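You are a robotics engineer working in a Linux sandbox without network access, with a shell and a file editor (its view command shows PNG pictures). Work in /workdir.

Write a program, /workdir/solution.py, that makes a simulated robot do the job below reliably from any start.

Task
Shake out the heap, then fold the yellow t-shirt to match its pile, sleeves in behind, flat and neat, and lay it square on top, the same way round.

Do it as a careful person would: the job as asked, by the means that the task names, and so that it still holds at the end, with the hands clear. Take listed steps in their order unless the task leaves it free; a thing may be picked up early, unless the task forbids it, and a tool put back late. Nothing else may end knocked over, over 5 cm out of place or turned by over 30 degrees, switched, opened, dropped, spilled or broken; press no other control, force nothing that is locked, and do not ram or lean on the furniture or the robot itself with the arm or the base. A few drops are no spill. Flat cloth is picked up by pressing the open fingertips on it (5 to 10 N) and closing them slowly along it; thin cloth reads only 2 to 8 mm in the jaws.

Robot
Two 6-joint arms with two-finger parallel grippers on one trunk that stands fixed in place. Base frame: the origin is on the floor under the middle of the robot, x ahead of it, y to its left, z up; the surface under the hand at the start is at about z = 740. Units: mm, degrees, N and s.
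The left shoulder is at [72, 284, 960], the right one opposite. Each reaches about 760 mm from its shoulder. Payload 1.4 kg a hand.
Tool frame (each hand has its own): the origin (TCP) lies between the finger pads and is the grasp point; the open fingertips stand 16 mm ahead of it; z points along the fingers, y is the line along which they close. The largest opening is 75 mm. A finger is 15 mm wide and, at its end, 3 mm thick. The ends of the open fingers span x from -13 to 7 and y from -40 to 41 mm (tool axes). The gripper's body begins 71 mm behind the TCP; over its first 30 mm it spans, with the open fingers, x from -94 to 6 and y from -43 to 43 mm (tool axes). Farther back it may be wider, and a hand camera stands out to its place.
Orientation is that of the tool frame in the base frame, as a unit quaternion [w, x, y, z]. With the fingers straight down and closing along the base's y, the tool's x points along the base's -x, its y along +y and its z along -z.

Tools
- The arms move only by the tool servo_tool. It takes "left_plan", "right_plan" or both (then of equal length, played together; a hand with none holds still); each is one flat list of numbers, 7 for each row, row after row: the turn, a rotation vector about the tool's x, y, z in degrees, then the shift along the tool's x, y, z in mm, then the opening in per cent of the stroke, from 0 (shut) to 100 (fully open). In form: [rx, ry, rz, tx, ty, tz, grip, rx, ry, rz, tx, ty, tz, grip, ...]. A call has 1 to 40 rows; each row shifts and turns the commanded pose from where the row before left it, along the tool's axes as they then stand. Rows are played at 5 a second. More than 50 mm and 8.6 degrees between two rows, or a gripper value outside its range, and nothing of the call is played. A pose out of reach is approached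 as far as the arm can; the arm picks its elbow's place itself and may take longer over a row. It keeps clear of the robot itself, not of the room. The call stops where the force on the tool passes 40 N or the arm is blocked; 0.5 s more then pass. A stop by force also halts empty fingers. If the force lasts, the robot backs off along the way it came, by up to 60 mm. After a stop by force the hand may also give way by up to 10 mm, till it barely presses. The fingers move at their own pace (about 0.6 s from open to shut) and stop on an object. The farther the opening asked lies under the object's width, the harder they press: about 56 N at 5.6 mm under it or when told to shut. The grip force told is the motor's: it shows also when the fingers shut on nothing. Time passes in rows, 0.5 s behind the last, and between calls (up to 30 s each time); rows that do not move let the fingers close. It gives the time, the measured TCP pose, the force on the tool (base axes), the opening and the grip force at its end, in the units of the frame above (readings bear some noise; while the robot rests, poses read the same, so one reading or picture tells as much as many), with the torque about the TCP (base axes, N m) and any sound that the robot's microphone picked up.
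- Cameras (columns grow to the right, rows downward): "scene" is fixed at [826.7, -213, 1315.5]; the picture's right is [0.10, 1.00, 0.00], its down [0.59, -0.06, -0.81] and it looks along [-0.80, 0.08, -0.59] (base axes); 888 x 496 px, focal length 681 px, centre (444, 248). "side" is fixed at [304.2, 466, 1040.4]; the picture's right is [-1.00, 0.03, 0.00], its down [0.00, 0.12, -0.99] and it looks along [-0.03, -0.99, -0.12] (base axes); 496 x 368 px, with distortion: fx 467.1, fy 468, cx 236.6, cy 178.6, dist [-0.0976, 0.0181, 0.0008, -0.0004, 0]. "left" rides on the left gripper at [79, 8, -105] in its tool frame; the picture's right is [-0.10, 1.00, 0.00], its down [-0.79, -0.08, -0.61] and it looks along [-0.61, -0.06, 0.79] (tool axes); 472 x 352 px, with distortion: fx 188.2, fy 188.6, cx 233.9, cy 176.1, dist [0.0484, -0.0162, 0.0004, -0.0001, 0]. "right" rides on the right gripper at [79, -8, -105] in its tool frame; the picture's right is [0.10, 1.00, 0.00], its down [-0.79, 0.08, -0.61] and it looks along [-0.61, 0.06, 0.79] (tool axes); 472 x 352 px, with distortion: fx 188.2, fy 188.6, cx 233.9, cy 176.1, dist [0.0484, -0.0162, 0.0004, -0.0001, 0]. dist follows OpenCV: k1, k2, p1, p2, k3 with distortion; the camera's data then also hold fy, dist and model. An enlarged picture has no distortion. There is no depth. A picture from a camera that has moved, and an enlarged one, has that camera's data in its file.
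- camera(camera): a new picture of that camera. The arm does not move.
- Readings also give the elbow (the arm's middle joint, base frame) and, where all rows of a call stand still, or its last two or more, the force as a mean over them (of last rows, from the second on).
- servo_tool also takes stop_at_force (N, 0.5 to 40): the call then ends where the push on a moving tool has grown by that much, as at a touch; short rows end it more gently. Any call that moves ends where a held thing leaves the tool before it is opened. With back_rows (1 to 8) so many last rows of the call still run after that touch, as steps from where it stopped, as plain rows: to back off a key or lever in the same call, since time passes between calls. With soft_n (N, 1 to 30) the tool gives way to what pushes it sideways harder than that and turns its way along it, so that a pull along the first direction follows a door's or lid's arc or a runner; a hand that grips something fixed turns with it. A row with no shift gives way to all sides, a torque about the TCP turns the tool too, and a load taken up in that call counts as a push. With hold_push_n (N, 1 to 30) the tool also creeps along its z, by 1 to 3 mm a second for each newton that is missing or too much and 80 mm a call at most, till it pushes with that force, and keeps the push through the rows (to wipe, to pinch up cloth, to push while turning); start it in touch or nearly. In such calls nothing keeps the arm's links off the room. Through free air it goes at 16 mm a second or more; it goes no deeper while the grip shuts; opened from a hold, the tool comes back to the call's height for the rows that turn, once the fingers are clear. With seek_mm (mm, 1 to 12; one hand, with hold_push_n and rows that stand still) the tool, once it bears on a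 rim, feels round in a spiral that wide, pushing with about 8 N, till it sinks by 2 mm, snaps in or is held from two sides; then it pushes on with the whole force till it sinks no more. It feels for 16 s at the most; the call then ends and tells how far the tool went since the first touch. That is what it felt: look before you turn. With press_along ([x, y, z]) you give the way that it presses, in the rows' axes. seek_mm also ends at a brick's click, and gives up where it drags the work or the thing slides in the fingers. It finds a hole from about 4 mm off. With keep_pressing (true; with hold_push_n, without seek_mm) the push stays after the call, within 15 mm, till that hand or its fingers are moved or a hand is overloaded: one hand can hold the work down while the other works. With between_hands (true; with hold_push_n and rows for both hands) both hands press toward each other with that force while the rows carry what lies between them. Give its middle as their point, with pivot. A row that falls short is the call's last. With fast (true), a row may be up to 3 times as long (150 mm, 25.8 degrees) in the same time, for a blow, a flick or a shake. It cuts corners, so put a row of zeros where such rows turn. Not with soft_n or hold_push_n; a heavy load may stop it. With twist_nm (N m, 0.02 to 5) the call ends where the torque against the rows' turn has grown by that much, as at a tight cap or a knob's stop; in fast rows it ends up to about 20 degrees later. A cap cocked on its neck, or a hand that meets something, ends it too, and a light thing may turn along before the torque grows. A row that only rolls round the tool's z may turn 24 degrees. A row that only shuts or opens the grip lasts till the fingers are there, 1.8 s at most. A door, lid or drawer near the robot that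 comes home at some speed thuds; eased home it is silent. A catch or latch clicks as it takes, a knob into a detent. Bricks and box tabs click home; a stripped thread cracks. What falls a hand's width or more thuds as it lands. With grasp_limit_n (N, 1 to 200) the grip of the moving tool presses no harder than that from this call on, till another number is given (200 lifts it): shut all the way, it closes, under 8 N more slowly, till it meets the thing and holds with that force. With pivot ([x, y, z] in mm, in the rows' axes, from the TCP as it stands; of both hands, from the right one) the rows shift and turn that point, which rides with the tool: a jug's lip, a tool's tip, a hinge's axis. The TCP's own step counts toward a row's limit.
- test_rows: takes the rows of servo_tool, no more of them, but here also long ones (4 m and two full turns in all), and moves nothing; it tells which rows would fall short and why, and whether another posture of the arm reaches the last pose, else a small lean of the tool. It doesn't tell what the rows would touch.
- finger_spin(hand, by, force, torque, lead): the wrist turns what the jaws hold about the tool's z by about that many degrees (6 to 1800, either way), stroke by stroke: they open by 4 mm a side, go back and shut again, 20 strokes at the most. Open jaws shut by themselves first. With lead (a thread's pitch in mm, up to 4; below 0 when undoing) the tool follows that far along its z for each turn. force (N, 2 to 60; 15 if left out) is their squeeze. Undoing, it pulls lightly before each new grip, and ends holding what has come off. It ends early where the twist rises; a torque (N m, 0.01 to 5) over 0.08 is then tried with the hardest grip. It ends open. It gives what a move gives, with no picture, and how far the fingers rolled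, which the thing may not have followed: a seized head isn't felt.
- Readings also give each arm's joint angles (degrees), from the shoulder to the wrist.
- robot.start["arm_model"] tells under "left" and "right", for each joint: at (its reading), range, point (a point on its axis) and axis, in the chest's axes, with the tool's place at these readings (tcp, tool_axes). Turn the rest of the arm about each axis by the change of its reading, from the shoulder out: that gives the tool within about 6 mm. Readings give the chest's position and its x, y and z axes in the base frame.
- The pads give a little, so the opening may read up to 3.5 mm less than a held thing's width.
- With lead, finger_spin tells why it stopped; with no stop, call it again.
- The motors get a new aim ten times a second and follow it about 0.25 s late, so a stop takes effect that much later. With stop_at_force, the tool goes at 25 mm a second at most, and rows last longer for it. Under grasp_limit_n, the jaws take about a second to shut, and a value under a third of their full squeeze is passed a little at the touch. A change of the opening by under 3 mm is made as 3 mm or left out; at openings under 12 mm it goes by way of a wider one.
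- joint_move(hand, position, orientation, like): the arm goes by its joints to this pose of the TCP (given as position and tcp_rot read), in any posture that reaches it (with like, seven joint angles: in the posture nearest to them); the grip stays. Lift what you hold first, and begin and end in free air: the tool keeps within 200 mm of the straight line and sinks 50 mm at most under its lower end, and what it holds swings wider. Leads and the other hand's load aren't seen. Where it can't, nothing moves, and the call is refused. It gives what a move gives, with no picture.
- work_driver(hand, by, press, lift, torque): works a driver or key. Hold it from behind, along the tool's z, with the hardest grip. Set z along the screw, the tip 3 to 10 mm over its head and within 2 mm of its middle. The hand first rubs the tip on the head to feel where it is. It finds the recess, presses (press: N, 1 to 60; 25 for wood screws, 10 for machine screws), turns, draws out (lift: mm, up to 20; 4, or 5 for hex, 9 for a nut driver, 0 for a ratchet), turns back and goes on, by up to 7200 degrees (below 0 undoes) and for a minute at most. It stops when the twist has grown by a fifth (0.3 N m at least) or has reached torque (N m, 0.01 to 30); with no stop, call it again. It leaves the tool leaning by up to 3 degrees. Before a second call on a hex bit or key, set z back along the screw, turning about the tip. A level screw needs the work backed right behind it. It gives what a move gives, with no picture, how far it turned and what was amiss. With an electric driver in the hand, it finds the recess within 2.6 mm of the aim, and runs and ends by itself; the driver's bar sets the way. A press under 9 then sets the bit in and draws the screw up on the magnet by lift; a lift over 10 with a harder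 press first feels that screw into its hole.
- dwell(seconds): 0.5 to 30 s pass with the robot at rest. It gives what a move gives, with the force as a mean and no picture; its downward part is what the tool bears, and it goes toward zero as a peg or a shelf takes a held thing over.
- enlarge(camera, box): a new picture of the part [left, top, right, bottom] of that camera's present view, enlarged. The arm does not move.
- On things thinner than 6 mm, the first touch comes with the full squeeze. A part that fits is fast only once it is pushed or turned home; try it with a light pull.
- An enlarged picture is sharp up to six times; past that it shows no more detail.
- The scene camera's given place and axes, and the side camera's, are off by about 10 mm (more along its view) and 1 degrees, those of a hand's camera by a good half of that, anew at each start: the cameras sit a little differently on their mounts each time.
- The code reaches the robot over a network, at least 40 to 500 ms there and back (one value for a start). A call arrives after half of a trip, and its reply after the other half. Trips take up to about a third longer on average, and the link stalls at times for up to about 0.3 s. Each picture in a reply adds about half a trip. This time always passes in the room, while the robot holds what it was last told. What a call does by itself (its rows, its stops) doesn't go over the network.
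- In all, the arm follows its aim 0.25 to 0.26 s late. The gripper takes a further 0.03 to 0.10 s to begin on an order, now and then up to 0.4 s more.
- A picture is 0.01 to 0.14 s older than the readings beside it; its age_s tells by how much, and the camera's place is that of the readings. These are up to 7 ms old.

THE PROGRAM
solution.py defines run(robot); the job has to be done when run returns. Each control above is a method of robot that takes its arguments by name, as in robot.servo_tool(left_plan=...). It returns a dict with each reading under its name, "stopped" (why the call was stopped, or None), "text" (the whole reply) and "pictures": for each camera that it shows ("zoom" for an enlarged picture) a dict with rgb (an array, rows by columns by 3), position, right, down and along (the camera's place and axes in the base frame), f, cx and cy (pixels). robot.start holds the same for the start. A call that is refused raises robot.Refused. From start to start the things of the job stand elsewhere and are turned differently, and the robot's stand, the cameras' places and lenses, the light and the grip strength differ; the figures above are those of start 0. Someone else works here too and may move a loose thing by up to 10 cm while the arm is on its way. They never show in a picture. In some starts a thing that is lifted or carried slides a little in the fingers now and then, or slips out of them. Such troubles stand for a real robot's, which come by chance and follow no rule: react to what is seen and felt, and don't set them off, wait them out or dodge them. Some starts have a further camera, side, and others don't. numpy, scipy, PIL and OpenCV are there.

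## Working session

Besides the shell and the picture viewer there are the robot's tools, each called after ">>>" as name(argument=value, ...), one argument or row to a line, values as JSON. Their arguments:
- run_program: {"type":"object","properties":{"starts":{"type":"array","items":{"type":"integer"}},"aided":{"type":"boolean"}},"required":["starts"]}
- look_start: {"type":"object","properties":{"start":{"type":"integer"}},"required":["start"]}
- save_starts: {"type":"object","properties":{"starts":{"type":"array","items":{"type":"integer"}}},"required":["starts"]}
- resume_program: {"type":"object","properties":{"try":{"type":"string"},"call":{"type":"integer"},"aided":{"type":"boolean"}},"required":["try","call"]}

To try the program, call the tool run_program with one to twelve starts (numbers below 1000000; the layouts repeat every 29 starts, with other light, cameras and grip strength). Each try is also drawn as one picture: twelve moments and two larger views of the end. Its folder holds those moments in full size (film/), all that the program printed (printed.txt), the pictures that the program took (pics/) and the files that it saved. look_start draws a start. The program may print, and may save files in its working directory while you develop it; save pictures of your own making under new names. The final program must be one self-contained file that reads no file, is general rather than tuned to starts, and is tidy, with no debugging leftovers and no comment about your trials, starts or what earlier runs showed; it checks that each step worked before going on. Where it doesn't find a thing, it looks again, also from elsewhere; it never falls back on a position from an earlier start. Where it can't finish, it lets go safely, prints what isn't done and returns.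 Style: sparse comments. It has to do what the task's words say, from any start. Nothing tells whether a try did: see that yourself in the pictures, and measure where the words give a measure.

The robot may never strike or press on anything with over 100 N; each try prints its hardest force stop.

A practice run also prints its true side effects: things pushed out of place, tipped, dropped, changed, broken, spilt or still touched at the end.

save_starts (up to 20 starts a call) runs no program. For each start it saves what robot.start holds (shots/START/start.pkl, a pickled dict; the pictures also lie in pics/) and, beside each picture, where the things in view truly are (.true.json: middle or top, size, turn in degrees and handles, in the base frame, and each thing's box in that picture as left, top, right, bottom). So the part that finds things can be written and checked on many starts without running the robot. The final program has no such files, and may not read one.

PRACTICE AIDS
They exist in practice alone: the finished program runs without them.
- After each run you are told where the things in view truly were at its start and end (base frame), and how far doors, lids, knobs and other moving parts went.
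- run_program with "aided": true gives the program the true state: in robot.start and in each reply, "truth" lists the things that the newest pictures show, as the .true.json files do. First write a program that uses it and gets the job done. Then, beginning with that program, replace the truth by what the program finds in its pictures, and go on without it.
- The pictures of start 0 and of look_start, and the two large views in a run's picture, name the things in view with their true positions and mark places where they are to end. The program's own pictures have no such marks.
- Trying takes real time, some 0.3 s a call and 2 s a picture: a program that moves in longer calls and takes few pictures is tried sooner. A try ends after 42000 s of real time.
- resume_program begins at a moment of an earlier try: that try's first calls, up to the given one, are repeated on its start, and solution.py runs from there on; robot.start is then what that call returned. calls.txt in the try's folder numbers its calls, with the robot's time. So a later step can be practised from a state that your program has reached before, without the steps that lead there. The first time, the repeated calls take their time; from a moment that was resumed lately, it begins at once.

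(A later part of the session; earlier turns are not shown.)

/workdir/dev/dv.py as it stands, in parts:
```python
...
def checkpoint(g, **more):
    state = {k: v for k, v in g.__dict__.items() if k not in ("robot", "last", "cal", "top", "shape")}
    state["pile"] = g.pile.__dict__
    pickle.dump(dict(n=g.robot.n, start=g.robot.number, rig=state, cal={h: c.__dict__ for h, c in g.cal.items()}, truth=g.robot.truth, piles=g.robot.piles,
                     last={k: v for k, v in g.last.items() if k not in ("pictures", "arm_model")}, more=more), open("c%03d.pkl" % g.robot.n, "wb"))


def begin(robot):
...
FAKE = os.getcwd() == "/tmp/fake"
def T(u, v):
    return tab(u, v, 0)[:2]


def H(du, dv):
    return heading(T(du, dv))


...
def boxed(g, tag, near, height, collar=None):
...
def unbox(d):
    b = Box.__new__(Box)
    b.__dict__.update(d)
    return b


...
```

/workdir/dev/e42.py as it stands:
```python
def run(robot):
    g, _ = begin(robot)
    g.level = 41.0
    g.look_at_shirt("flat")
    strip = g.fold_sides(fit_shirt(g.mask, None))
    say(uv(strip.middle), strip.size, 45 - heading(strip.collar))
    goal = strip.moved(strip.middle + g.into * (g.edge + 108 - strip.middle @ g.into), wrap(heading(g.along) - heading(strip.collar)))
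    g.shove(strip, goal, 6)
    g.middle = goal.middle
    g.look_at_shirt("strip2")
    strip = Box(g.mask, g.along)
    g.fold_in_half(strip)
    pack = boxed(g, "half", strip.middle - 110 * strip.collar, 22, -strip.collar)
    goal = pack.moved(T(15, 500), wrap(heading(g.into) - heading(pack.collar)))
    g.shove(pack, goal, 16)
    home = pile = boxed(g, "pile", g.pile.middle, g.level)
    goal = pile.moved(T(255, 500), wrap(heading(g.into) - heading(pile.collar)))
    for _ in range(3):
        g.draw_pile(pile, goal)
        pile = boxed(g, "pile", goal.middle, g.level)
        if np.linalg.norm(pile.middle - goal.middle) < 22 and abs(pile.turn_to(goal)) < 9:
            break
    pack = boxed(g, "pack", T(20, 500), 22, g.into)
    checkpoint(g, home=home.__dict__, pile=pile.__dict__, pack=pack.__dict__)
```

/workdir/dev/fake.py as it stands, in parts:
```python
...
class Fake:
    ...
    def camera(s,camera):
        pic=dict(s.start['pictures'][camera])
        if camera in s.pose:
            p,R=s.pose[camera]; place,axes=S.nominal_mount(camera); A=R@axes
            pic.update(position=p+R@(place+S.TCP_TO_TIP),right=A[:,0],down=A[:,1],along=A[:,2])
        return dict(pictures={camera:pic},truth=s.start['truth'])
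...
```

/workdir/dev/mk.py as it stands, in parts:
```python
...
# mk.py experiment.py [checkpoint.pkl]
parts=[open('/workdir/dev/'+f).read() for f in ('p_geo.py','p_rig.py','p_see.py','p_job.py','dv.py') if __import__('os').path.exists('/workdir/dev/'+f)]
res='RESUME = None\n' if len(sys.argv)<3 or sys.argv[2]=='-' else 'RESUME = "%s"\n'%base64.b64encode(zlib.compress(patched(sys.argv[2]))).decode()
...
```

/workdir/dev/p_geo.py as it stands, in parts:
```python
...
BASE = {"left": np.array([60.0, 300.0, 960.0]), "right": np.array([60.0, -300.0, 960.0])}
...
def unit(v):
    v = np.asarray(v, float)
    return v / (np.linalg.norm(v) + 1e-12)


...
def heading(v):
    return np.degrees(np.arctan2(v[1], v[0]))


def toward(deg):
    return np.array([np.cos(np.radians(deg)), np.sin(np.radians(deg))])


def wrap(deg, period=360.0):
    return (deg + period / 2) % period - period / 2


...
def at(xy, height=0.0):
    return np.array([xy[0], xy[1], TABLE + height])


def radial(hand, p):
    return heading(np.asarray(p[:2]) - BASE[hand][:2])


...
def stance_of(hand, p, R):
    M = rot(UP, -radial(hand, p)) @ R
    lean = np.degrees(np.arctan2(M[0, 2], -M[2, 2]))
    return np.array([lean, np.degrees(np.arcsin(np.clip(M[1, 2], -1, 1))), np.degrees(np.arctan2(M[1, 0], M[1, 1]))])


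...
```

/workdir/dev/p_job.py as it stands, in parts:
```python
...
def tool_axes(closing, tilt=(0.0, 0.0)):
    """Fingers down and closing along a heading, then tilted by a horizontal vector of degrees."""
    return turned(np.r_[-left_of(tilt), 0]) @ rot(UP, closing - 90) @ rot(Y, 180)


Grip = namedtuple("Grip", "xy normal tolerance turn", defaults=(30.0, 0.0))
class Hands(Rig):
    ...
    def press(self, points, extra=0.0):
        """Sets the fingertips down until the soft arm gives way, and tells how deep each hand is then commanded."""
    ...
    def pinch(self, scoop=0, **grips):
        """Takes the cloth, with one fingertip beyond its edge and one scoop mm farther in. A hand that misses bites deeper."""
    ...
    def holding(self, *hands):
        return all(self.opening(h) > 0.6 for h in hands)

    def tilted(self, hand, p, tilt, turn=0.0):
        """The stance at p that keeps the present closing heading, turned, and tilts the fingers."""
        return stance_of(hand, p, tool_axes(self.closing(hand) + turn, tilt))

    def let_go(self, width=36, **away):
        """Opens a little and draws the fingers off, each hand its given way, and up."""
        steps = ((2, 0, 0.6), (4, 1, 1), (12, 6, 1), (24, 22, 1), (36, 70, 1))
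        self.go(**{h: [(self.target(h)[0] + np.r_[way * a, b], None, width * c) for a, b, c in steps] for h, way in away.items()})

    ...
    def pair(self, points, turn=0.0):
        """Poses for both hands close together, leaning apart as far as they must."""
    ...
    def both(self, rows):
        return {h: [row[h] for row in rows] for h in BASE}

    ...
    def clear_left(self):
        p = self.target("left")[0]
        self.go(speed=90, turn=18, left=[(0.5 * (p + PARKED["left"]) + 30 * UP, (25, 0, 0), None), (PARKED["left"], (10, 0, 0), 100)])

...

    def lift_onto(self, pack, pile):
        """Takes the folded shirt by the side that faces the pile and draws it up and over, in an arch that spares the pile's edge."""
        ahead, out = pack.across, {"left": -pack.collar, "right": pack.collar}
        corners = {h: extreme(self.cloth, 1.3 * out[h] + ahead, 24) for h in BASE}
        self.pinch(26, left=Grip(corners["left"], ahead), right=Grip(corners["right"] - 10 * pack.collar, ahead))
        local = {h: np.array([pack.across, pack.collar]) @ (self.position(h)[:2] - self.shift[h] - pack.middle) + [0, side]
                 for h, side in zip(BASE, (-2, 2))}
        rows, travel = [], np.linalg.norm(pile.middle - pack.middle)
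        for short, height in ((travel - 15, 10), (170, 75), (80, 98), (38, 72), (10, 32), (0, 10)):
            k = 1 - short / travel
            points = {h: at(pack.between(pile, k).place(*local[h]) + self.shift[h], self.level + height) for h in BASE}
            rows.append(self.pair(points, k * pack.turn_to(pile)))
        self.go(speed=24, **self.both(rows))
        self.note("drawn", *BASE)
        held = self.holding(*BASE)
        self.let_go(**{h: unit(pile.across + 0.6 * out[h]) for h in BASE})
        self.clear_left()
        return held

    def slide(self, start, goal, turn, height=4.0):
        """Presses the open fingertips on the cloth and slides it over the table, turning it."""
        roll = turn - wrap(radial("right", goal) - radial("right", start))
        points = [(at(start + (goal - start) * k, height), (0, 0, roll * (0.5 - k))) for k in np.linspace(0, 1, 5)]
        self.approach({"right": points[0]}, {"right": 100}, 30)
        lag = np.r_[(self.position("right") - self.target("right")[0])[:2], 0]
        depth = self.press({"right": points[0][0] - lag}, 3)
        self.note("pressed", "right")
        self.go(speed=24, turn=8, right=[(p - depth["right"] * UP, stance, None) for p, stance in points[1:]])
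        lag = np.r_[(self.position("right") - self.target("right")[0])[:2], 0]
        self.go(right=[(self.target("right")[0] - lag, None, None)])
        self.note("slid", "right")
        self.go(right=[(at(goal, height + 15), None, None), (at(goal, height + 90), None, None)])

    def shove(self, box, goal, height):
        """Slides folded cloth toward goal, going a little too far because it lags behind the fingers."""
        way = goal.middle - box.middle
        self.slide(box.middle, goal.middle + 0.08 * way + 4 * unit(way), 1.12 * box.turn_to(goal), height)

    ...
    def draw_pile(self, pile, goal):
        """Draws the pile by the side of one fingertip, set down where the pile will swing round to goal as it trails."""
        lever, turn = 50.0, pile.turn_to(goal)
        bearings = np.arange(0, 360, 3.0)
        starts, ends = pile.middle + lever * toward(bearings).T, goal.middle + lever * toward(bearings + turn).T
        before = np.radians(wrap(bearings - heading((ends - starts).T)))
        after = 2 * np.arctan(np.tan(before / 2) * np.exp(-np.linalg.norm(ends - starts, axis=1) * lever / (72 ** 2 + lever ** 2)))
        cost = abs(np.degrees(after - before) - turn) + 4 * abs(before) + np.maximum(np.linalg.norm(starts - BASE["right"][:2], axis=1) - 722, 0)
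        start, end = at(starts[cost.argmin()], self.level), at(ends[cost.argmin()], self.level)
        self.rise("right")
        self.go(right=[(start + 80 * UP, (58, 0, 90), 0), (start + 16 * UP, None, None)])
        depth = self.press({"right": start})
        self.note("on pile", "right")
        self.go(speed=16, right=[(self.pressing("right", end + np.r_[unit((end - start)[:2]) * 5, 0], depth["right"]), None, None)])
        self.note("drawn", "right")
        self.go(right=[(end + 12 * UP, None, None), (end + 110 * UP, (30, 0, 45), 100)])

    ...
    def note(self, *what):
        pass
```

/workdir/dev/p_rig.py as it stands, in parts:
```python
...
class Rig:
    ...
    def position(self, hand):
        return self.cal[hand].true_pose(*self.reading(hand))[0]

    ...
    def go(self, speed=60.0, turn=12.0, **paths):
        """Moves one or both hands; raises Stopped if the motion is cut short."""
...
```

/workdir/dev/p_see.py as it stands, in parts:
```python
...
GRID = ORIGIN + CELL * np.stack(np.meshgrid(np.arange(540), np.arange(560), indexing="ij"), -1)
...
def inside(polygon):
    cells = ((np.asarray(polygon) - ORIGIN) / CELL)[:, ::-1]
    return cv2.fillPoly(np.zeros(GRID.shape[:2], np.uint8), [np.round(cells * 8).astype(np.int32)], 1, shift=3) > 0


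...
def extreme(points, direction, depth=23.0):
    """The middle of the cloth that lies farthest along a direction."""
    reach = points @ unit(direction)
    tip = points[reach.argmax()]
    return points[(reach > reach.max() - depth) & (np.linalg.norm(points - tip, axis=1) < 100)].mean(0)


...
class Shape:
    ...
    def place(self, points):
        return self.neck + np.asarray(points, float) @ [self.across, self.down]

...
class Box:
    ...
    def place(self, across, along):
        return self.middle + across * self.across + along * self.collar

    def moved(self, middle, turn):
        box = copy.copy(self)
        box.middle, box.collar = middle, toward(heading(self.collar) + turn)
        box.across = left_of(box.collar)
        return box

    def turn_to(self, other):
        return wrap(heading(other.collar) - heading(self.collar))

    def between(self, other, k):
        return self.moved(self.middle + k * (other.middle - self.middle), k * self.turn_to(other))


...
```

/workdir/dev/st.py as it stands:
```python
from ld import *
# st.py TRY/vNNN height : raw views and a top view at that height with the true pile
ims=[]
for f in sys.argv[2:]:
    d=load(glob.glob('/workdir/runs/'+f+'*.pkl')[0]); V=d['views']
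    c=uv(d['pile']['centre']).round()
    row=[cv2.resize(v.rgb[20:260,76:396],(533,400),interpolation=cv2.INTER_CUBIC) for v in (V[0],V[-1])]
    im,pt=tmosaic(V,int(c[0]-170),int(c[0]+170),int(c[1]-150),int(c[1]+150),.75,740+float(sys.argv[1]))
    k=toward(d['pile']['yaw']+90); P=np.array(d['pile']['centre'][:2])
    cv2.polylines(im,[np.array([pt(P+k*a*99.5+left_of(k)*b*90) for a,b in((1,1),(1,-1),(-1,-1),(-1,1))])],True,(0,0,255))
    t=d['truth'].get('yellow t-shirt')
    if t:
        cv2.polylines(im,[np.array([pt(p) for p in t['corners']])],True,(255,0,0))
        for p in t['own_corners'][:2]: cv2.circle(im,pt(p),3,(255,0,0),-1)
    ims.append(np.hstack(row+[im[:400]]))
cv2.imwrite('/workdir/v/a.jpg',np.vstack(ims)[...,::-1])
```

```bash
cd /workdir/dev; python3 - <<'E'
s=open('p_job.py').read()
new='''    def lay_onto(self, pack, pile):
        """Lifts the folded shirt by its fold until it hangs, and lays it on the pile from the far edge to the near one."""
        spine = self.cloth[abs((self.cloth - pack.middle) @ pack.across) < 25]
        self.pinch(24, right=Grip(pack.place(0, np.min((spine - pack.middle) @ pack.collar) + 12), -pack.collar, 15))
        across, along = np.array([pack.across, pack.collar]) @ (self.position("right")[:2] - self.shift["right"] - pack.middle)
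        length, turn = pack.size[1] / 2 - along, pack.turn_to(pile)
        self.note("held at", across, along)
        arc = [(length * (1 - (1 - k ** 1.6) ** (1 / 1.6)), length * k) for k in (0.3, 0.6, 0.85, 1)]

        def pose(box, ahead, height, turn):
            p = at(box.place(across, along + ahead) + self.shift["right"], height)
            return p, self.tilted("right", p, (0, 0), turn), None

        self.go(speed=30, right=[pose(pack, a * 0.7, h + 12, 0) for a, h in arc] + [pose(pack, length * 0.7, length + self.level + 45, 0)])
        self.note("hung", "right")
        self.go(speed=24, right=[pose(pile, length + 25, length + self.level + 45, turn), (None, None, None, 4)])
        self.note("over", "right")
        self.go(speed=20, right=[pose(pile, a * (1 + 20 / length), h + self.level + 4, 0) for a, h in arc[::-1]] + [pose(pile, 0, self.level + 12, 0)])
        self.note("laid", "right")
        held = self.holding("right")
        self.let_go(right=-pile.collar)
        return held

'''
s=s.replace("    def slide(self, start",new+"    def slide(self, start")
open('p_job.py','w').write(s)
E
cat > e43.py <<'E'


def run(robot):
    g, more = begin(robot)
    g.level = 41.0
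    pile, pack = unbox(more["pile"]), unbox(more["pack"])
    g.mask, g.cloth = pack.mask, GRID[pack.mask]
    base = Hands.note

    def shots(g, tag, *what):
        base(g, tag, *what)
        if tag in ("hung", "over", "laid", "pinched"):
            g.robot.camera(camera="scene")
            g.robot.camera(camera="side") if "side" in robot.start.get("pictures", {}) or True else None
    Hands.note = shots
    g.lay_onto(pack, pile)
    boxed(g, "stack", pile.middle, 55, pile.collar)
    checkpoint(g, **more)
E
python3 mk.py e43.py ../runs/041_start3/c233.pkl; ls ../shots/3/pics; python3 fake.py 3; cat /tmp/fake/log.txt
```

```text
000_left.json
000_left.png
000_left.true.json
000_right.json
000_right.png
000_right.true.json
000_scene.json
000_scene.png
000_scene.true.json
000_side.json
000_side.png
000_side.true.json
start 3 time 309.4000000000001
    aim right [0. 0.] 1.0 [3. 4. 3.]
pressed  #238 t=292.4 r uv [ 15. 422. 743.] err [ 6.  0. 14.] F [ 0.  0. 10.] open 46.0 st [  6.  -7. -40.]
closed   #239 t=293.8 r uv [ 14. 442. 743.] err [ 6.  0. 17.] F [ 0.  0. 13.] open 3 st [  6.  -7. -40.]
pinched  #240 t=294.6 r uv [ 15. 443. 757.] err [ 5. -0.  2.] F [0. 0. 0.] open 3 st [  6.  -7. -40.]
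    held at 0.57 -59.91
hung     #243 t=297.4 r uv [ 14. 548. 980.] err [ 4. -1.  3.] F [0. 0. 0.] open 3 st [  0.  -0. -52.]
over     #246 t=301.0 r uv [253. 620. 983.] err [ 5. -3.  6.] F [0. 0. 0.] open 3 st [ 30.  -0. -33.]
laid     #249 t=304.8 r uv [265. 445. 798.] err [ 5. -3.  5.] F [0. 0. 0.] open 3 st [  0.  -0. -16.]
   PILE [([260.0, 495.0, 750.0], -142.0, 0)]
== stack #256 t=309 top 775.0 open 0.3
```

>>> resume_program(
  try="041_start3",
  call=233,
  aided=true,
)

```text
start 3: the program ran to its end; ended at 313 s after 23 calls; force stops 0; side effects: tee pile was pushed out of place; picture: runs/043_start3/film.png
truly, at the start (base frame, mm): yellow t-shirt middle [398.0, -245.0, 773.0], its own corners (two of the hem, then the upper outer ends) [[473.0, -299.0, 750.0], [434.0, -225.0, 741.0], [389.0, -142.0, 745.0], [367.0, -335.0, 741.0]], the middle of its top edge [311.0, -214.0, 745.0], 21% lying open; steel pot middle [198.0, -467.0, 768.0], turned 135.0 degrees; door middle [475.0, 546.0, 999.0], turned to 0.0 degrees (shut 0.0, open 100.0); brass sieve middle [136.0, -508.0, 764.0], turned 135.0 degrees; door lever middle [679.0, 342.0, 1021.0], turned to -0.0 degrees (shut 0.0, open 40.0); splash ring middle [98.0, -567.0, 747.0], turned 135.0 degrees; washer lid middle [19.0, -589.0, 750.0], turned 135.0 degrees; wooden caddy middle [251.0, -675.0, 756.0], turned -135.0 degrees
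truly, at the end (base frame, mm): yellow t-shirt middle [547.0, -189.0, 797.0], its own corners (two of the hem, then the upper outer ends) [[613.0, -219.0, 782.0], [535.0, -244.0, 782.0], [542.0, -300.0, 743.0], [605.0, -215.0, 809.0]], the middle of its top edge [605.0, -240.0, 826.0], 26% lying open; folded yellow t-shirt middle [533.0, -175.0, 770.0], turned -139.0 degrees; folded yellow t-shirt middle [534.0, -166.0, 750.0], turned -142.0 degrees; door middle [475.0, 546.0, 999.0], turned to 0.0 degrees (shut 0.0, open 100.0); door lever middle [679.0, 342.0, 1021.0], turned to -0.0 degrees (shut 0.0, open 40.0)
truly, parts that move: door turns from 0 (shut) to 100 (open) degrees: 0 at the start, 0 to 0 on the way, 0 at the end; door lever turns from 0 (shut) to 40 (open) degrees: -0 at the start, -0 to -0 on the way, -0 at the end
```

```bash
cd /workdir/dev; cat ../runs/043_start3/log.txt; ls ../runs/043_start3/pics | tail -20; python3 - <<'E'
import cv2,glob,numpy as np
fs=sorted(glob.glob('/workdir/runs/043_start3/pics/*scene.png'))[-4:]
gs=sorted(glob.glob('/workdir/runs/043_start3/pics/*side.png'))[-4:]
rows=[np.hstack([cv2.imread(f)[128:496,200:750],cv2.imread(g)]) for f,g in zip(fs,gs)]
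im=np.vstack(rows); cv2.imwrite('/workdir/v/b.jpg',im); print(im.shape)
E
python3 st.py 55 '043_start3/v*stack'
```

```text
    aim right [4. 4.] 0.97 [1. 3. 6.]
pressed  #238 t=293.2 r uv [ 23. 423. 743.] err [ 5.  0. 15.] F [ 0. -2. 16.] open 45.9 st [  6.  -7. -40.]
closed   #239 t=294.7 r uv [ 19. 445. 741.] err [ 3.  2. 16.] F [-0. -4. 17.] open 4.1 st [  6.  -7. -40.]
pinched  #240 t=295.5 r uv [ 17. 441. 750.] err [-1. -4. -5.] F [ 0. -0. -1.] open 3.7 st [  6.  -7. -40.]
    held at -3.39 -62.06
hung     #243 t=298.8 r uv [ 15. 546. 977.] err [ 3. -2. -2.] F [ 0. -1. -0.] open 3.7 st [  0.  -0. -52.]
over     #246 t=302.9 r uv [248. 623. 975.] err [-1. -1. -4.] F [1. 1. 0.] open 3.7 st [ 30.  -0. -34.]
laid     #249 t=307.4 r uv [265. 450. 797.] err [3. 5. 4.] F [-0. -0. -0.] open 3.7 st [  0.  -0. -17.]
   PILE [([253.0, 501.0, 770.0], -139.0, 0), ([260.0, 495.0, 750.0], -142.0, 0)]
== stack #256 t=313 top 828.0 open 0.26
== stack #256 [268. 527.] theta 108 [208. 216.] fill 0.83
284_scene.json
284_scene.png
285_side.json
285_side.png
287_scene.json
287_scene.png
288_side.json
288_side.png
290_scene.json
290_scene.png
291_side.json
291_side.png
293_scene.json
293_scene.png
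294_side.json
294_side.png
297_right.json
297_right.png
299_right.json
299_right.png
(1472, 1046, 3)
```

View /workdir/v/b.jpg

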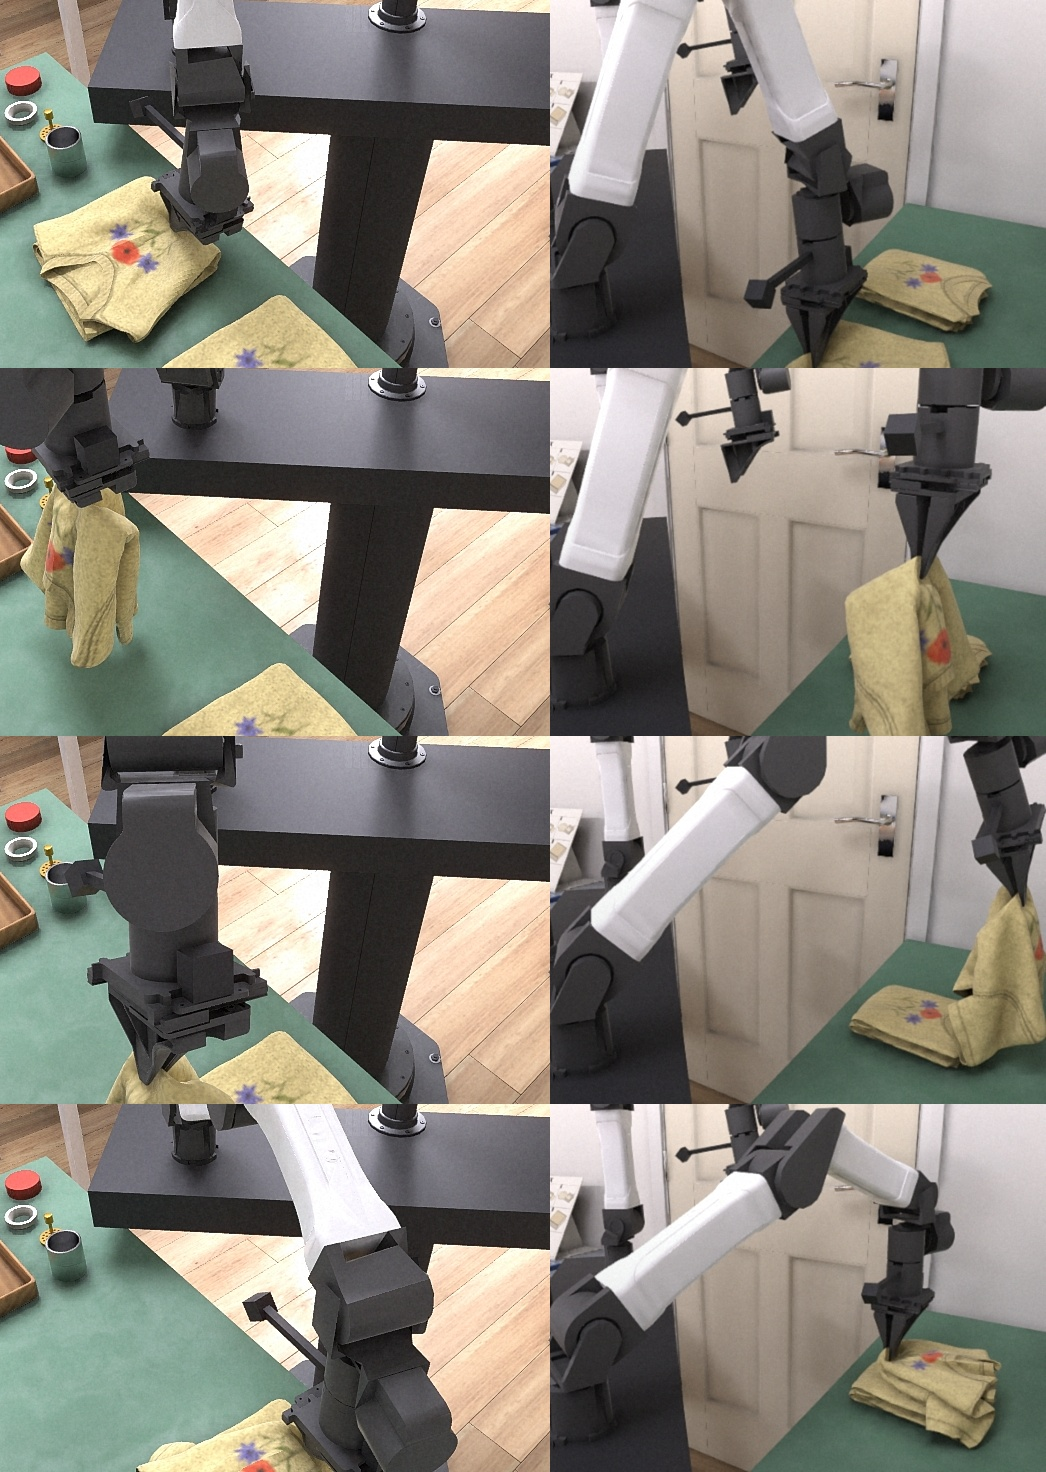

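View /workdir/v/a.jpg

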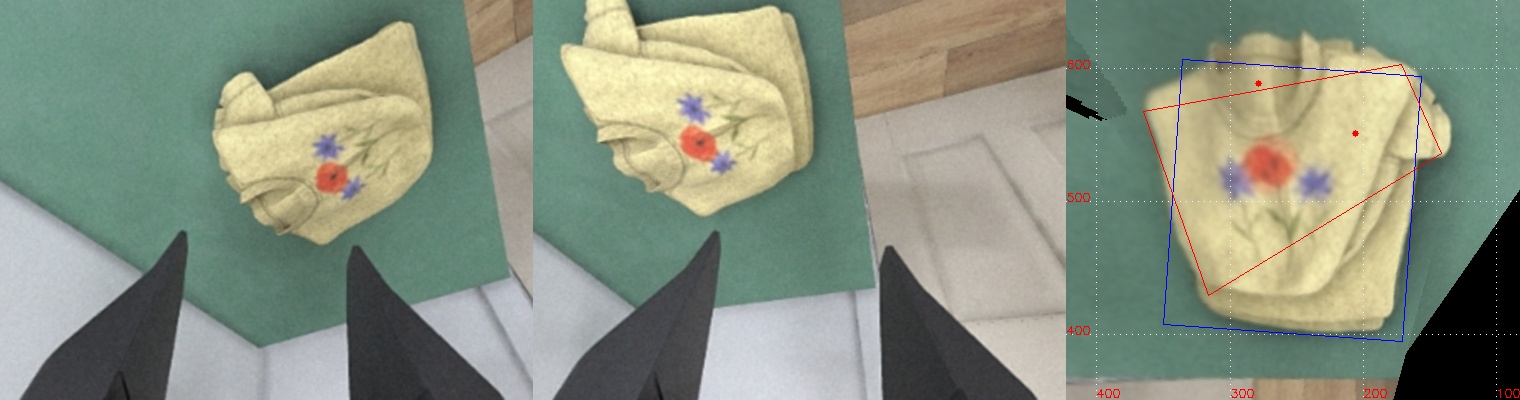

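```bash
cd /workdir/dev; python3 - <<'E'
import re
s=open('p_job.py').read()
a=s.index("    def lift_onto(self"); b=s.index("    def slide(self, start")
new='''    def lay_onto(self, pack, pile):
        """Lifts the folded shirt by the ends of its fold until it hangs, and lays it on the pile from the far edge to the near one."""
        out = {"left": pack.across, "right": -pack.across}
        self.pinch(12, **{h: Grip(extreme(self.cloth, out[h] - pack.collar, 26), 0.3 * out[h] - pack.collar) for h in BASE})
        local = {h: np.array([pack.across, pack.collar]) @ (self.position(h)[:2] - self.shift[h] + 3 * out[h] - pack.middle) for h in BASE}
        length = pack.size[1] / 2 - np.mean([local[h][1] for h in BASE])
        self.note("held at", local["left"], local["right"])
        arc = [(length * (1 - (1 - k ** 1.6) ** (1 / 1.6)), length * k) for k in (0.3, 0.6, 0.85, 1)]
        closing = {h: self.closing(h) - heading(pack.collar) for h in BASE}

        def row(box, ahead, height, lean):
            points = {h: at(box.place(*local[h] + [0, ahead]) + self.shift[h], height) for h in BASE}
            tilts = {"left": 40 * toward(radial("left", points["left"])), "right": lean * box.collar + 10 * box.across}
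            return {h: (p, stance_of(h, p, tool_axes(closing[h] + heading(box.collar), tilts[h])), None) for h, p in points.items()}

        top = length + self.level + 45
        self.go(speed=30, **self.both([row(pack, a * 0.4, h + 12, 0) for a, h in arc] + [row(pack, length * 0.4, top, 0)]))
        self.note("hung", *BASE)
        self.go(speed=24, **self.both([row(pack.between(pile, 0.5), length * 0.7, top, 0), row(pile, length + 5, top, 0), row(pile, length + 5, top - 10, 0)]))
        self.note("over", *BASE)
        rows = [row(pile, a * (1 + 10 / length) - 8, h + self.level + 4, 30 * (1 - h / length)) for a, h in arc[::-1]]
        self.go(speed=20, **self.both(rows + [row(pile, -8, self.level + 14, 30)]))
        self.note("laid", *BASE)
        held = self.holding(*BASE)
        self.let_go(**{h: unit(0.6 * side * pile.across - pile.collar) for h, side in zip(BASE, (1, -1))})
        self.clear_left()
        return held

'''
s=s[:a]+new+s[b:]
s=s.replace('''        depth = self.press({"right": start})
        self.note("on pile", "right")
''','''        depth = self.press({"right": start}, 24)
        self.note("on pile", "right")
''')
open('p_job.py','w').write(s)
E
cat > e43.py <<'E'


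def run(robot):
    g, more = begin(robot)
    g.level = 41.0
    pile, pack = unbox(more["pile"]), unbox(more["pack"])
    goal = pack.moved(T(20, 535), wrap(H(1, 1.4) - heading(pack.collar)))
    g.shove(pack, goal, 16)
    goal = pile.moved(T(262, 462), wrap(H(1, 7) - heading(pile.collar)))
    g.draw_pile(pile, goal)
    pile = boxed(g, "pile", goal.middle, g.level)
    pack = boxed(g, "pack", T(20, 535), 22, g.into + g.along)
    checkpoint(g, home=more["home"], pile=pile.__dict__, pack=pack.__dict__)
    if FAKE:
        pile, pack = goal, pack.moved(T(20, 535), wrap(H(1, 1.4) - heading(pack.collar)))
        pack.mask = inside([pack.place(a * 90, b * 98) for a, b in ((1, 1), (1, -1), (-1, -1), (-1, 1))])
    g.mask, g.cloth = pack.mask, GRID[pack.mask]
    base = Hands.note

    def shots(g, tag, *what):
        base(g, tag, *what)
        if tag in ("hung", "over", "laid", "pinched"):
            g.robot.camera(camera="scene")
            g.robot.camera(camera="side")
    Hands.note = shots
    g.lay_onto(pack, pile)
    boxed(g, "stack", pile.middle, 55, pile.collar)
    checkpoint(g, **more)
E
python3 mk.py e43.py ../runs/041_start3/c233.pkl; python3 fake.py 3; cat /tmp/fake/log.txt
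```

```text
pressed  #238 t=293.4 r uv [ 11. 501. 741.] err [ 6.  0. 14.] F [0. 0. 9.] open 75.0 st [ 0. -0. 23.]
slid     #240 t=296.4 r uv [ 22. 542. 741.] err [ 7. -0. 15.] F [ 0.  0. 10.] open 75.0 st [  0.  -0. -23.]
on pile  #245 t=304.0 r uv [278. 460. 748.] err [ 6. -2. 18.] F [ 0.  0. 18.] open 3 st [58. -0. 90.]
drawn    #246 t=305.4 r uv [279. 406. 747.] err [ 5. -2. 18.] F [ 0.  0. 18.] open 3 st [58. -0. 90.]
   PILE [([260.0, 495.0, 750.0], -142.0, 0)]
== pile #251 t=311 top 775.0 open 0.3
   PILE [([260.0, 495.0, 750.0], -142.0, 0)]
== pack #255 t=314 top 775.0 open 0.3
    aim left [0. 0.] 1.0 [ -7.   2. -11.]
    aim right [0. 0.] 1.0 [5. 4. 2.]
pressed  #261 t=320.0 l uv [ 35. 401. 748.] err [-3. -8. 24.] F [ 0.  0. 38.] open 34.0 st [ 38. -16.  33.]
pressed  #261 t=320.0 r uv [-96. 506. 740.] err [ 6.  1. 12.] F [0. 0. 8.] open 34.0 st [ 3. 12. 54.]
closed   #262 t=321.4 l uv [ 46. 414. 748.] err [-3. -8. 27.] F [ 0.  0. 41.] open 3 st [ 38. -16.  33.]
closed   #262 t=321.4 r uv [-85. 515. 740.] err [ 6.  1. 15.] F [ 0.  0. 11.] open 3 st [ 3. 12. 53.]
pinched  #263 t=322.2 l uv [ 38. 427. 749.] err [ -3.  -7. -11.] F [0. 0. 2.] open 3 st [ 38. -16.  33.]
pinched  #263 t=322.2 r uv [-85. 517. 758.] err [6. 1. 2.] F [0. 0. 0.] open 3 st [ 3. 12. 53.]
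    held at [ 80. -77.] [-77. -76.]
hung     #266 t=325.0 l uv [ 76. 478. 988.] err [ -5.  -4. -11.] F [0. 0. 0.] open 3 st [55.  0. 43.]
hung     #266 t=325.0 r uv [ -43.  574. 1002.] err [ 4. -0.  2.] F [0. 0. 0.] open 3 st [ 3. 10. 57.]
over     #269 t=328.4 l uv [351. 547. 979.] err [ -5.  -5. -11.] F [0. 0. 0.] open 3 st [61.  0. 93.]
over     #269 t=328.4 r uv [204. 572. 994.] err [ 4. -3.  5.] F [0. 0. 0.] open 3 st [ 11.   8. 108.]Traceback (most recent call last):
  File "/workdir/dev/fake.py", line 53, in <module>
    f=Fake(int(n)); S.run(f); print('start',n,'time',f.t)
                    ~~~~~^^^
  File "/workdir/solution.py", line 1352, in run
    g.lay_onto(pack, pile)
    ~~~~~~~~~~^^^^^^^^^^^^
  File "/workdir/solution.py", line 1002, in lay_onto
    self.go(speed=20, **self.both(rows + [row(pile, -8, self.level + 14, 30)]))
    ~~~~~~~^^^^^^^^^^^^^^^^^^^^^^^^^^^^^^^^^^^^^^^^^^^^^^^^^^^^^^^^^^^^^^^^^^^^
  File "/workdir/solution.py", line 408, in go
    rows, poses = self.rows(paths, speed, turn)
                  ~~~~~~~~~^^^^^^^^^^^^^^^^^^^^
  File "/workdir/solution.py", line 386, in rows
    raise Stopped("the arms would come too close")
sol.Stopped: the arms would come too close
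```

```bash
cd /workdir/dev; python3 - <<'E'
s=open('p_job.py').read()
old=s[s.index("        closing = {h: self.closing(h) - heading(pack.collar)"):s.index("        top = length + self.level + 45")]
new='''
        def row(box, ahead, height):
            return self.pair({h: at(box.place(*local[h] + [0, ahead]) + self.shift[h], height) for h in BASE}, pack.turn_to(box))

'''
s=s.replace(old,new)
old=s[s.index("        self.go(speed=30, **self.both([row(pack, a * 0.4"):s.index('        self.note("laid", *BASE)\n        held = self.holding(*BASE)\n        self.let_go(**{h: unit(0.6')]
new='''        lift = [row(pack, a * 0.4, h + 12) for a, h in arc] + [row(pack, length * 0.4, top)]
        carry = [row(pack.between(pile, 0.5), length * 0.7, top), row(pile, length + 5, top), row(pile, length + 5, top - 10)]
        lay = [row(pile, a * (1 + 10 / length) - 4, h + self.level + 4) for a, h in arc[::-1]] + [row(pile, -4, self.level + 14)]
        self.go(speed=30, **self.both(lift))
        self.note("hung", *BASE)
        self.go(speed=24, **self.both(carry))
        self.note("over", *BASE)
        self.go(speed=20, **self.both(lay))
'''
s=s.replace(old,new)
s=s.replace("Grip(extreme(self.cloth, out[h] - pack.collar, 26), 0.3 * out[h] - pack.collar)","Grip(extreme(self.cloth, out[h] - pack.collar, 26), out[h], 20)")
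open('p_job.py','w').write(s)
s=open('e43.py').read()
s=s.replace('''    goal = pack.moved(T(20, 535), wrap(H(1, 1.4) - heading(pack.collar)))
    g.shove(pack, goal, 16)
''','''    goal = pack.moved(T(30, 530), wrap(H(0, 1.4) - heading(pack.collar)))
    g.shove(pack, goal, 16)
''').replace("T(20, 535), wrap(H(1, 1.4)","T(30, 530), wrap(H(0, 1.4)").replace("22, g.into + g.along)","22, g.into)")
open('e43.py','w').write(s)
E
python3 mk.py e43.py ../runs/041_start3/c233.pkl; python3 fake.py 3; cat /tmp/fake/log.txt | tail -22
```

```text
start 3 time 338.3999999999999
drawn    #246 t=304.2 r uv [279. 406. 747.] err [ 5. -2. 18.] F [ 0.  0. 18.] open 3 st [58. -0. 90.]
   PILE [([260.0, 495.0, 750.0], -142.0, 0)]
== pile #251 t=309 top 775.0 open 0.3
   PILE [([260.0, 495.0, 750.0], -142.0, 0)]
== pack #255 t=313 top 775.0 open 0.3
    aim left [0. 0.] 1.0 [ -7.   2. -11.]
    aim right [0. 0.] 1.0 [4. 4. 2.]
pressed  #262 t=319.8 l uv [116. 429. 748.] err [-3. -8. 25.] F [ 0.  0. 38.] open 34.0 st [ 37.   1. -16.]
pressed  #262 t=319.8 r uv [-52. 444. 738.] err [ 6.  1. 11.] F [0. 0. 8.] open 34.0 st [-6. 14. 30.]
closed   #263 t=321.2 l uv [ 98. 427. 748.] err [-3. -8. 28.] F [ 0.  0. 41.] open 3 st [ 37.   1. -16.]
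closed   #263 t=321.2 r uv [-38. 444. 738.] err [ 6.  0. 14.] F [ 0.  0. 11.] open 3 st [-6. 14. 30.]
pinched  #264 t=322.0 l uv [ 98. 444. 748.] err [ -3.  -7. -11.] F [0. 0. 2.] open 3 st [ 37.   1. -16.]
pinched  #264 t=322.0 r uv [-37. 445. 758.] err [5. 0. 2.] F [0. 0. 0.] open 3 st [-6. 14. 30.]
    held at [ 71. -86.] [-70. -85.]
hung     #267 t=324.8 l uv [ 96. 513. 997.] err [ -5.  -4. -12.] F [0. 0. 0.] open 3 st [ 65.   0. -15.]
hung     #267 t=324.8 r uv [ -37.  518. 1011.] err [ 3. -0.  2.] F [0. 0. 0.] open 3 st [ 3. -0. 23.]
over     #270 t=328.0 l uv [342. 548. 988.] err [ -5.  -4. -11.] F [0. 0. 0.] open 3 st [69.  0. -3.]
over     #270 t=328.0 r uv [ 211.  571. 1003.] err [ 4. -3.  5.] F [0. 0. 0.] open 3 st [20. -0. 39.]
laid     #273 t=332.2 l uv [316. 356. 786.] err [-4. -7. -8.] F [0. 0. 0.] open 3 st [30.  0. -3.]
laid     #273 t=332.2 r uv [185. 382. 799.] err [ 4. -2.  4.] F [0. 0. 0.] open 3 st [ 0. -0. 58.]
   PILE [([260.0, 495.0, 750.0], -142.0, 0)]
== stack #281 t=338 top 775.0 open 0.3
```

>>> resume_program(
  try="041_start3",
  call=233,
  aided=true,
)

```text
start 3: the program ran to its end; ended at 341 s after 45 calls; force stops 0; side effects: tee pile was pushed out of place; picture: runs/044_start3/film.png
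truly, at the start (base frame, mm): yellow t-shirt middle [398.0, -245.0, 773.0], its own corners (two of the hem, then the upper outer ends) [[473.0, -299.0, 750.0], [434.0, -225.0, 741.0], [389.0, -142.0, 745.0], [367.0, -335.0, 741.0]], the middle of its top edge [311.0, -214.0, 745.0], 21% lying open; steel pot middle [198.0, -467.0, 768.0], turned 135.0 degrees; door middle [475.0, 546.0, 999.0], turned to 0.0 degrees (shut 0.0, open 100.0); brass sieve middle [136.0, -508.0, 764.0], turned 135.0 degrees; door lever middle [679.0, 342.0, 1021.0], turned to -0.0 degrees (shut 0.0, open 40.0); splash ring middle [98.0, -567.0, 747.0], turned 135.0 degrees; washer lid middle [19.0, -589.0, 750.0], turned 135.0 degrees; wooden caddy middle [251.0, -675.0, 756.0], turned -135.0 degrees
truly, at the end (base frame, mm): yellow t-shirt middle [490.0, -135.0, 794.0], its own corners (two of the hem, then the upper outer ends) [[602.0, -180.0, 793.0], [495.0, -225.0, 790.0], [498.0, -210.0, 788.0], [581.0, -149.0, 793.0]], the middle of its top edge [541.0, -192.0, 789.0], 30% lying open; folded yellow t-shirt middle [508.0, -146.0, 770.0], turned -140.0 degrees; folded yellow t-shirt middle [509.0, -137.0, 750.0], turned -143.0 degrees; door middle [475.0, 546.0, 999.0], turned to 0.0 degrees (shut 0.0, open 100.0); door lever middle [679.0, 342.0, 1021.0], turned to -0.0 degrees (shut 0.0, open 40.0)
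truly, parts that move: door turns from 0 (shut) to 100 (open) degrees: 0 at the start, 0 to 0 on the way, 0 at the end; door lever turns from 0 (shut) to 40 (open) degrees: -0 at the start, -0 to -0 on the way, -0 at the end
```

```bash
cd /workdir/dev; cat ../runs/044_start3/log.txt; cat > sc.py <<'E'
import cv2,glob,numpy as np,sys
n=int(sys.argv[2])
fs=sorted(glob.glob('/workdir/runs/%s/pics/*scene.png'%sys.argv[1]))[-n:]
gs=sorted(glob.glob('/workdir/runs/%s/pics/*side.png'%sys.argv[1]))[-n:]
im=np.vstack([np.hstack([cv2.imread(f)[128:496,200:696] for f in fs]),np.hstack([cv2.imread(g) for g in gs])])
cv2.imwrite('/workdir/v/b.jpg',cv2.resize(im,None,fx=.8,fy=.8,interpolation=cv2.INTER_AREA))
E
python3 sc.py 044_start3 4; python3 st.py 55 '044_start3/v*stack'
```

```text
pressed  #237 t=292.9 r uv [ 11. 507. 746.] err [ 6.  2. 11.] F [ 0. -1.  6.] open 75.1 st [ 0. -0.  2.]
slid     #239 t=295.2 r uv [ 35. 537. 746.] err [-6. -9. 12.] F [-1. -2.  4.] open 75.1 st [ 0. -0. -2.]
on pile  #243 t=301.6 r uv [290. 471. 772.] err [15.  7. 30.] F [-0. -1.  3.] open 0.0 st [58. -0. 90.]
drawn    #244 t=303.1 r uv [294. 426. 772.] err [18. 16. 30.] F [0. 2. 4.] open 0.0 st [58. -0. 90.]
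   PILE [([256.0, 462.0, 770.0], -140.0, 0), ([263.0, 457.0, 750.0], -143.0, 0)]
== pile #249 t=308 top 775.0 open 0.3
== pile #249 [259. 466.] theta 95 [161. 194.] fill 0.93
   PILE [([256.0, 462.0, 770.0], -140.0, 0), ([263.0, 457.0, 750.0], -143.0, 0)]
== pack #253 t=313 top 775.0 open 0.3
== pack #253 [ 34. 533.] theta 87 [207. 183.] fill 0.93
    aim left [-6. -2.] 0.96 [ 6. -3.  3.]
    aim right [ 2. -2.] 0.97 [ 2. -0.  1.]
pressed  #259 t=319.6 l uv [108. 459. 750.] err [-2. 21. 26.] F [-0.  0.  4.] open 40.3 st [ 41.   3. -17.]
pressed  #259 t=319.6 r uv [-47. 465. 743.] err [ 6.  3. 13.] F [-2.  2. 13.] open 35.9 st [ 1. 10. 27.]
closed   #260 t=321.1 l uv [ 83. 463. 753.] err [-4. 26. 32.] F [-0.  0.  4.] open 5.2 st [ 41.   3. -17.]
closed   #260 t=321.1 r uv [-31. 463. 744.] err [ 6.  2. 17.] F [-3.  1. 16.] open 7.8 st [ 1. 10. 27.]
pinched  #261 t=321.9 l uv [ 88. 456. 766.] err [-1.  2.  6.] F [ 0. -3.  0.] open 5.2 st [ 41.   3. -17.]
pinched  #261 t=321.9 r uv [-34. 458. 754.] err [ 2. -4. -1.] F [ 1.  0. -1.] open 7.0 st [ 1. 10. 27.]
    held at [ 66. -71.] [-67. -80.]
hung     #264 t=325.5 l uv [ 91. 522. 980.] err [ -3.  -1. -13.] F [-1.  3. -0.] open 5.2 st [ 65.  -1. -17.]
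hung     #264 t=325.5 r uv [-30. 522. 993.] err [ 4. -3.  1.] F [-1. -1. -2.] open 7.0 st [ 0. -0. 21.]
over     #267 t=328.8 l uv [305. 569. 981.] err [-6. -0. -2.] F [1. 3. 1.] open 4.8 st [73.  0.  8.]
over     #267 t=328.8 r uv [185. 555. 982.] err [ 0.  0. -1.] F [1. 0. 0.] open 7.0 st [17. 11. 53.]
laid     #270 t=333.3 l uv [321. 398. 801.] err [-5.  3.  6.] F [-1.  0.  0.] open 4.8 st [58.  0. 11.]
laid     #270 t=333.3 r uv [204. 381. 800.] err [5. 2. 5.] F [-0.  0.  1.] open 6.7 st [27.  6. 74.]
   PILE [([256.0, 462.0, 770.0], -140.0, 0), ([263.0, 457.0, 750.0], -143.0, 0)]
== stack #278 t=341 top 833.0 open 0.3
== stack #278 [260. 461.] theta 100 [220. 195.] fill 0.87
```

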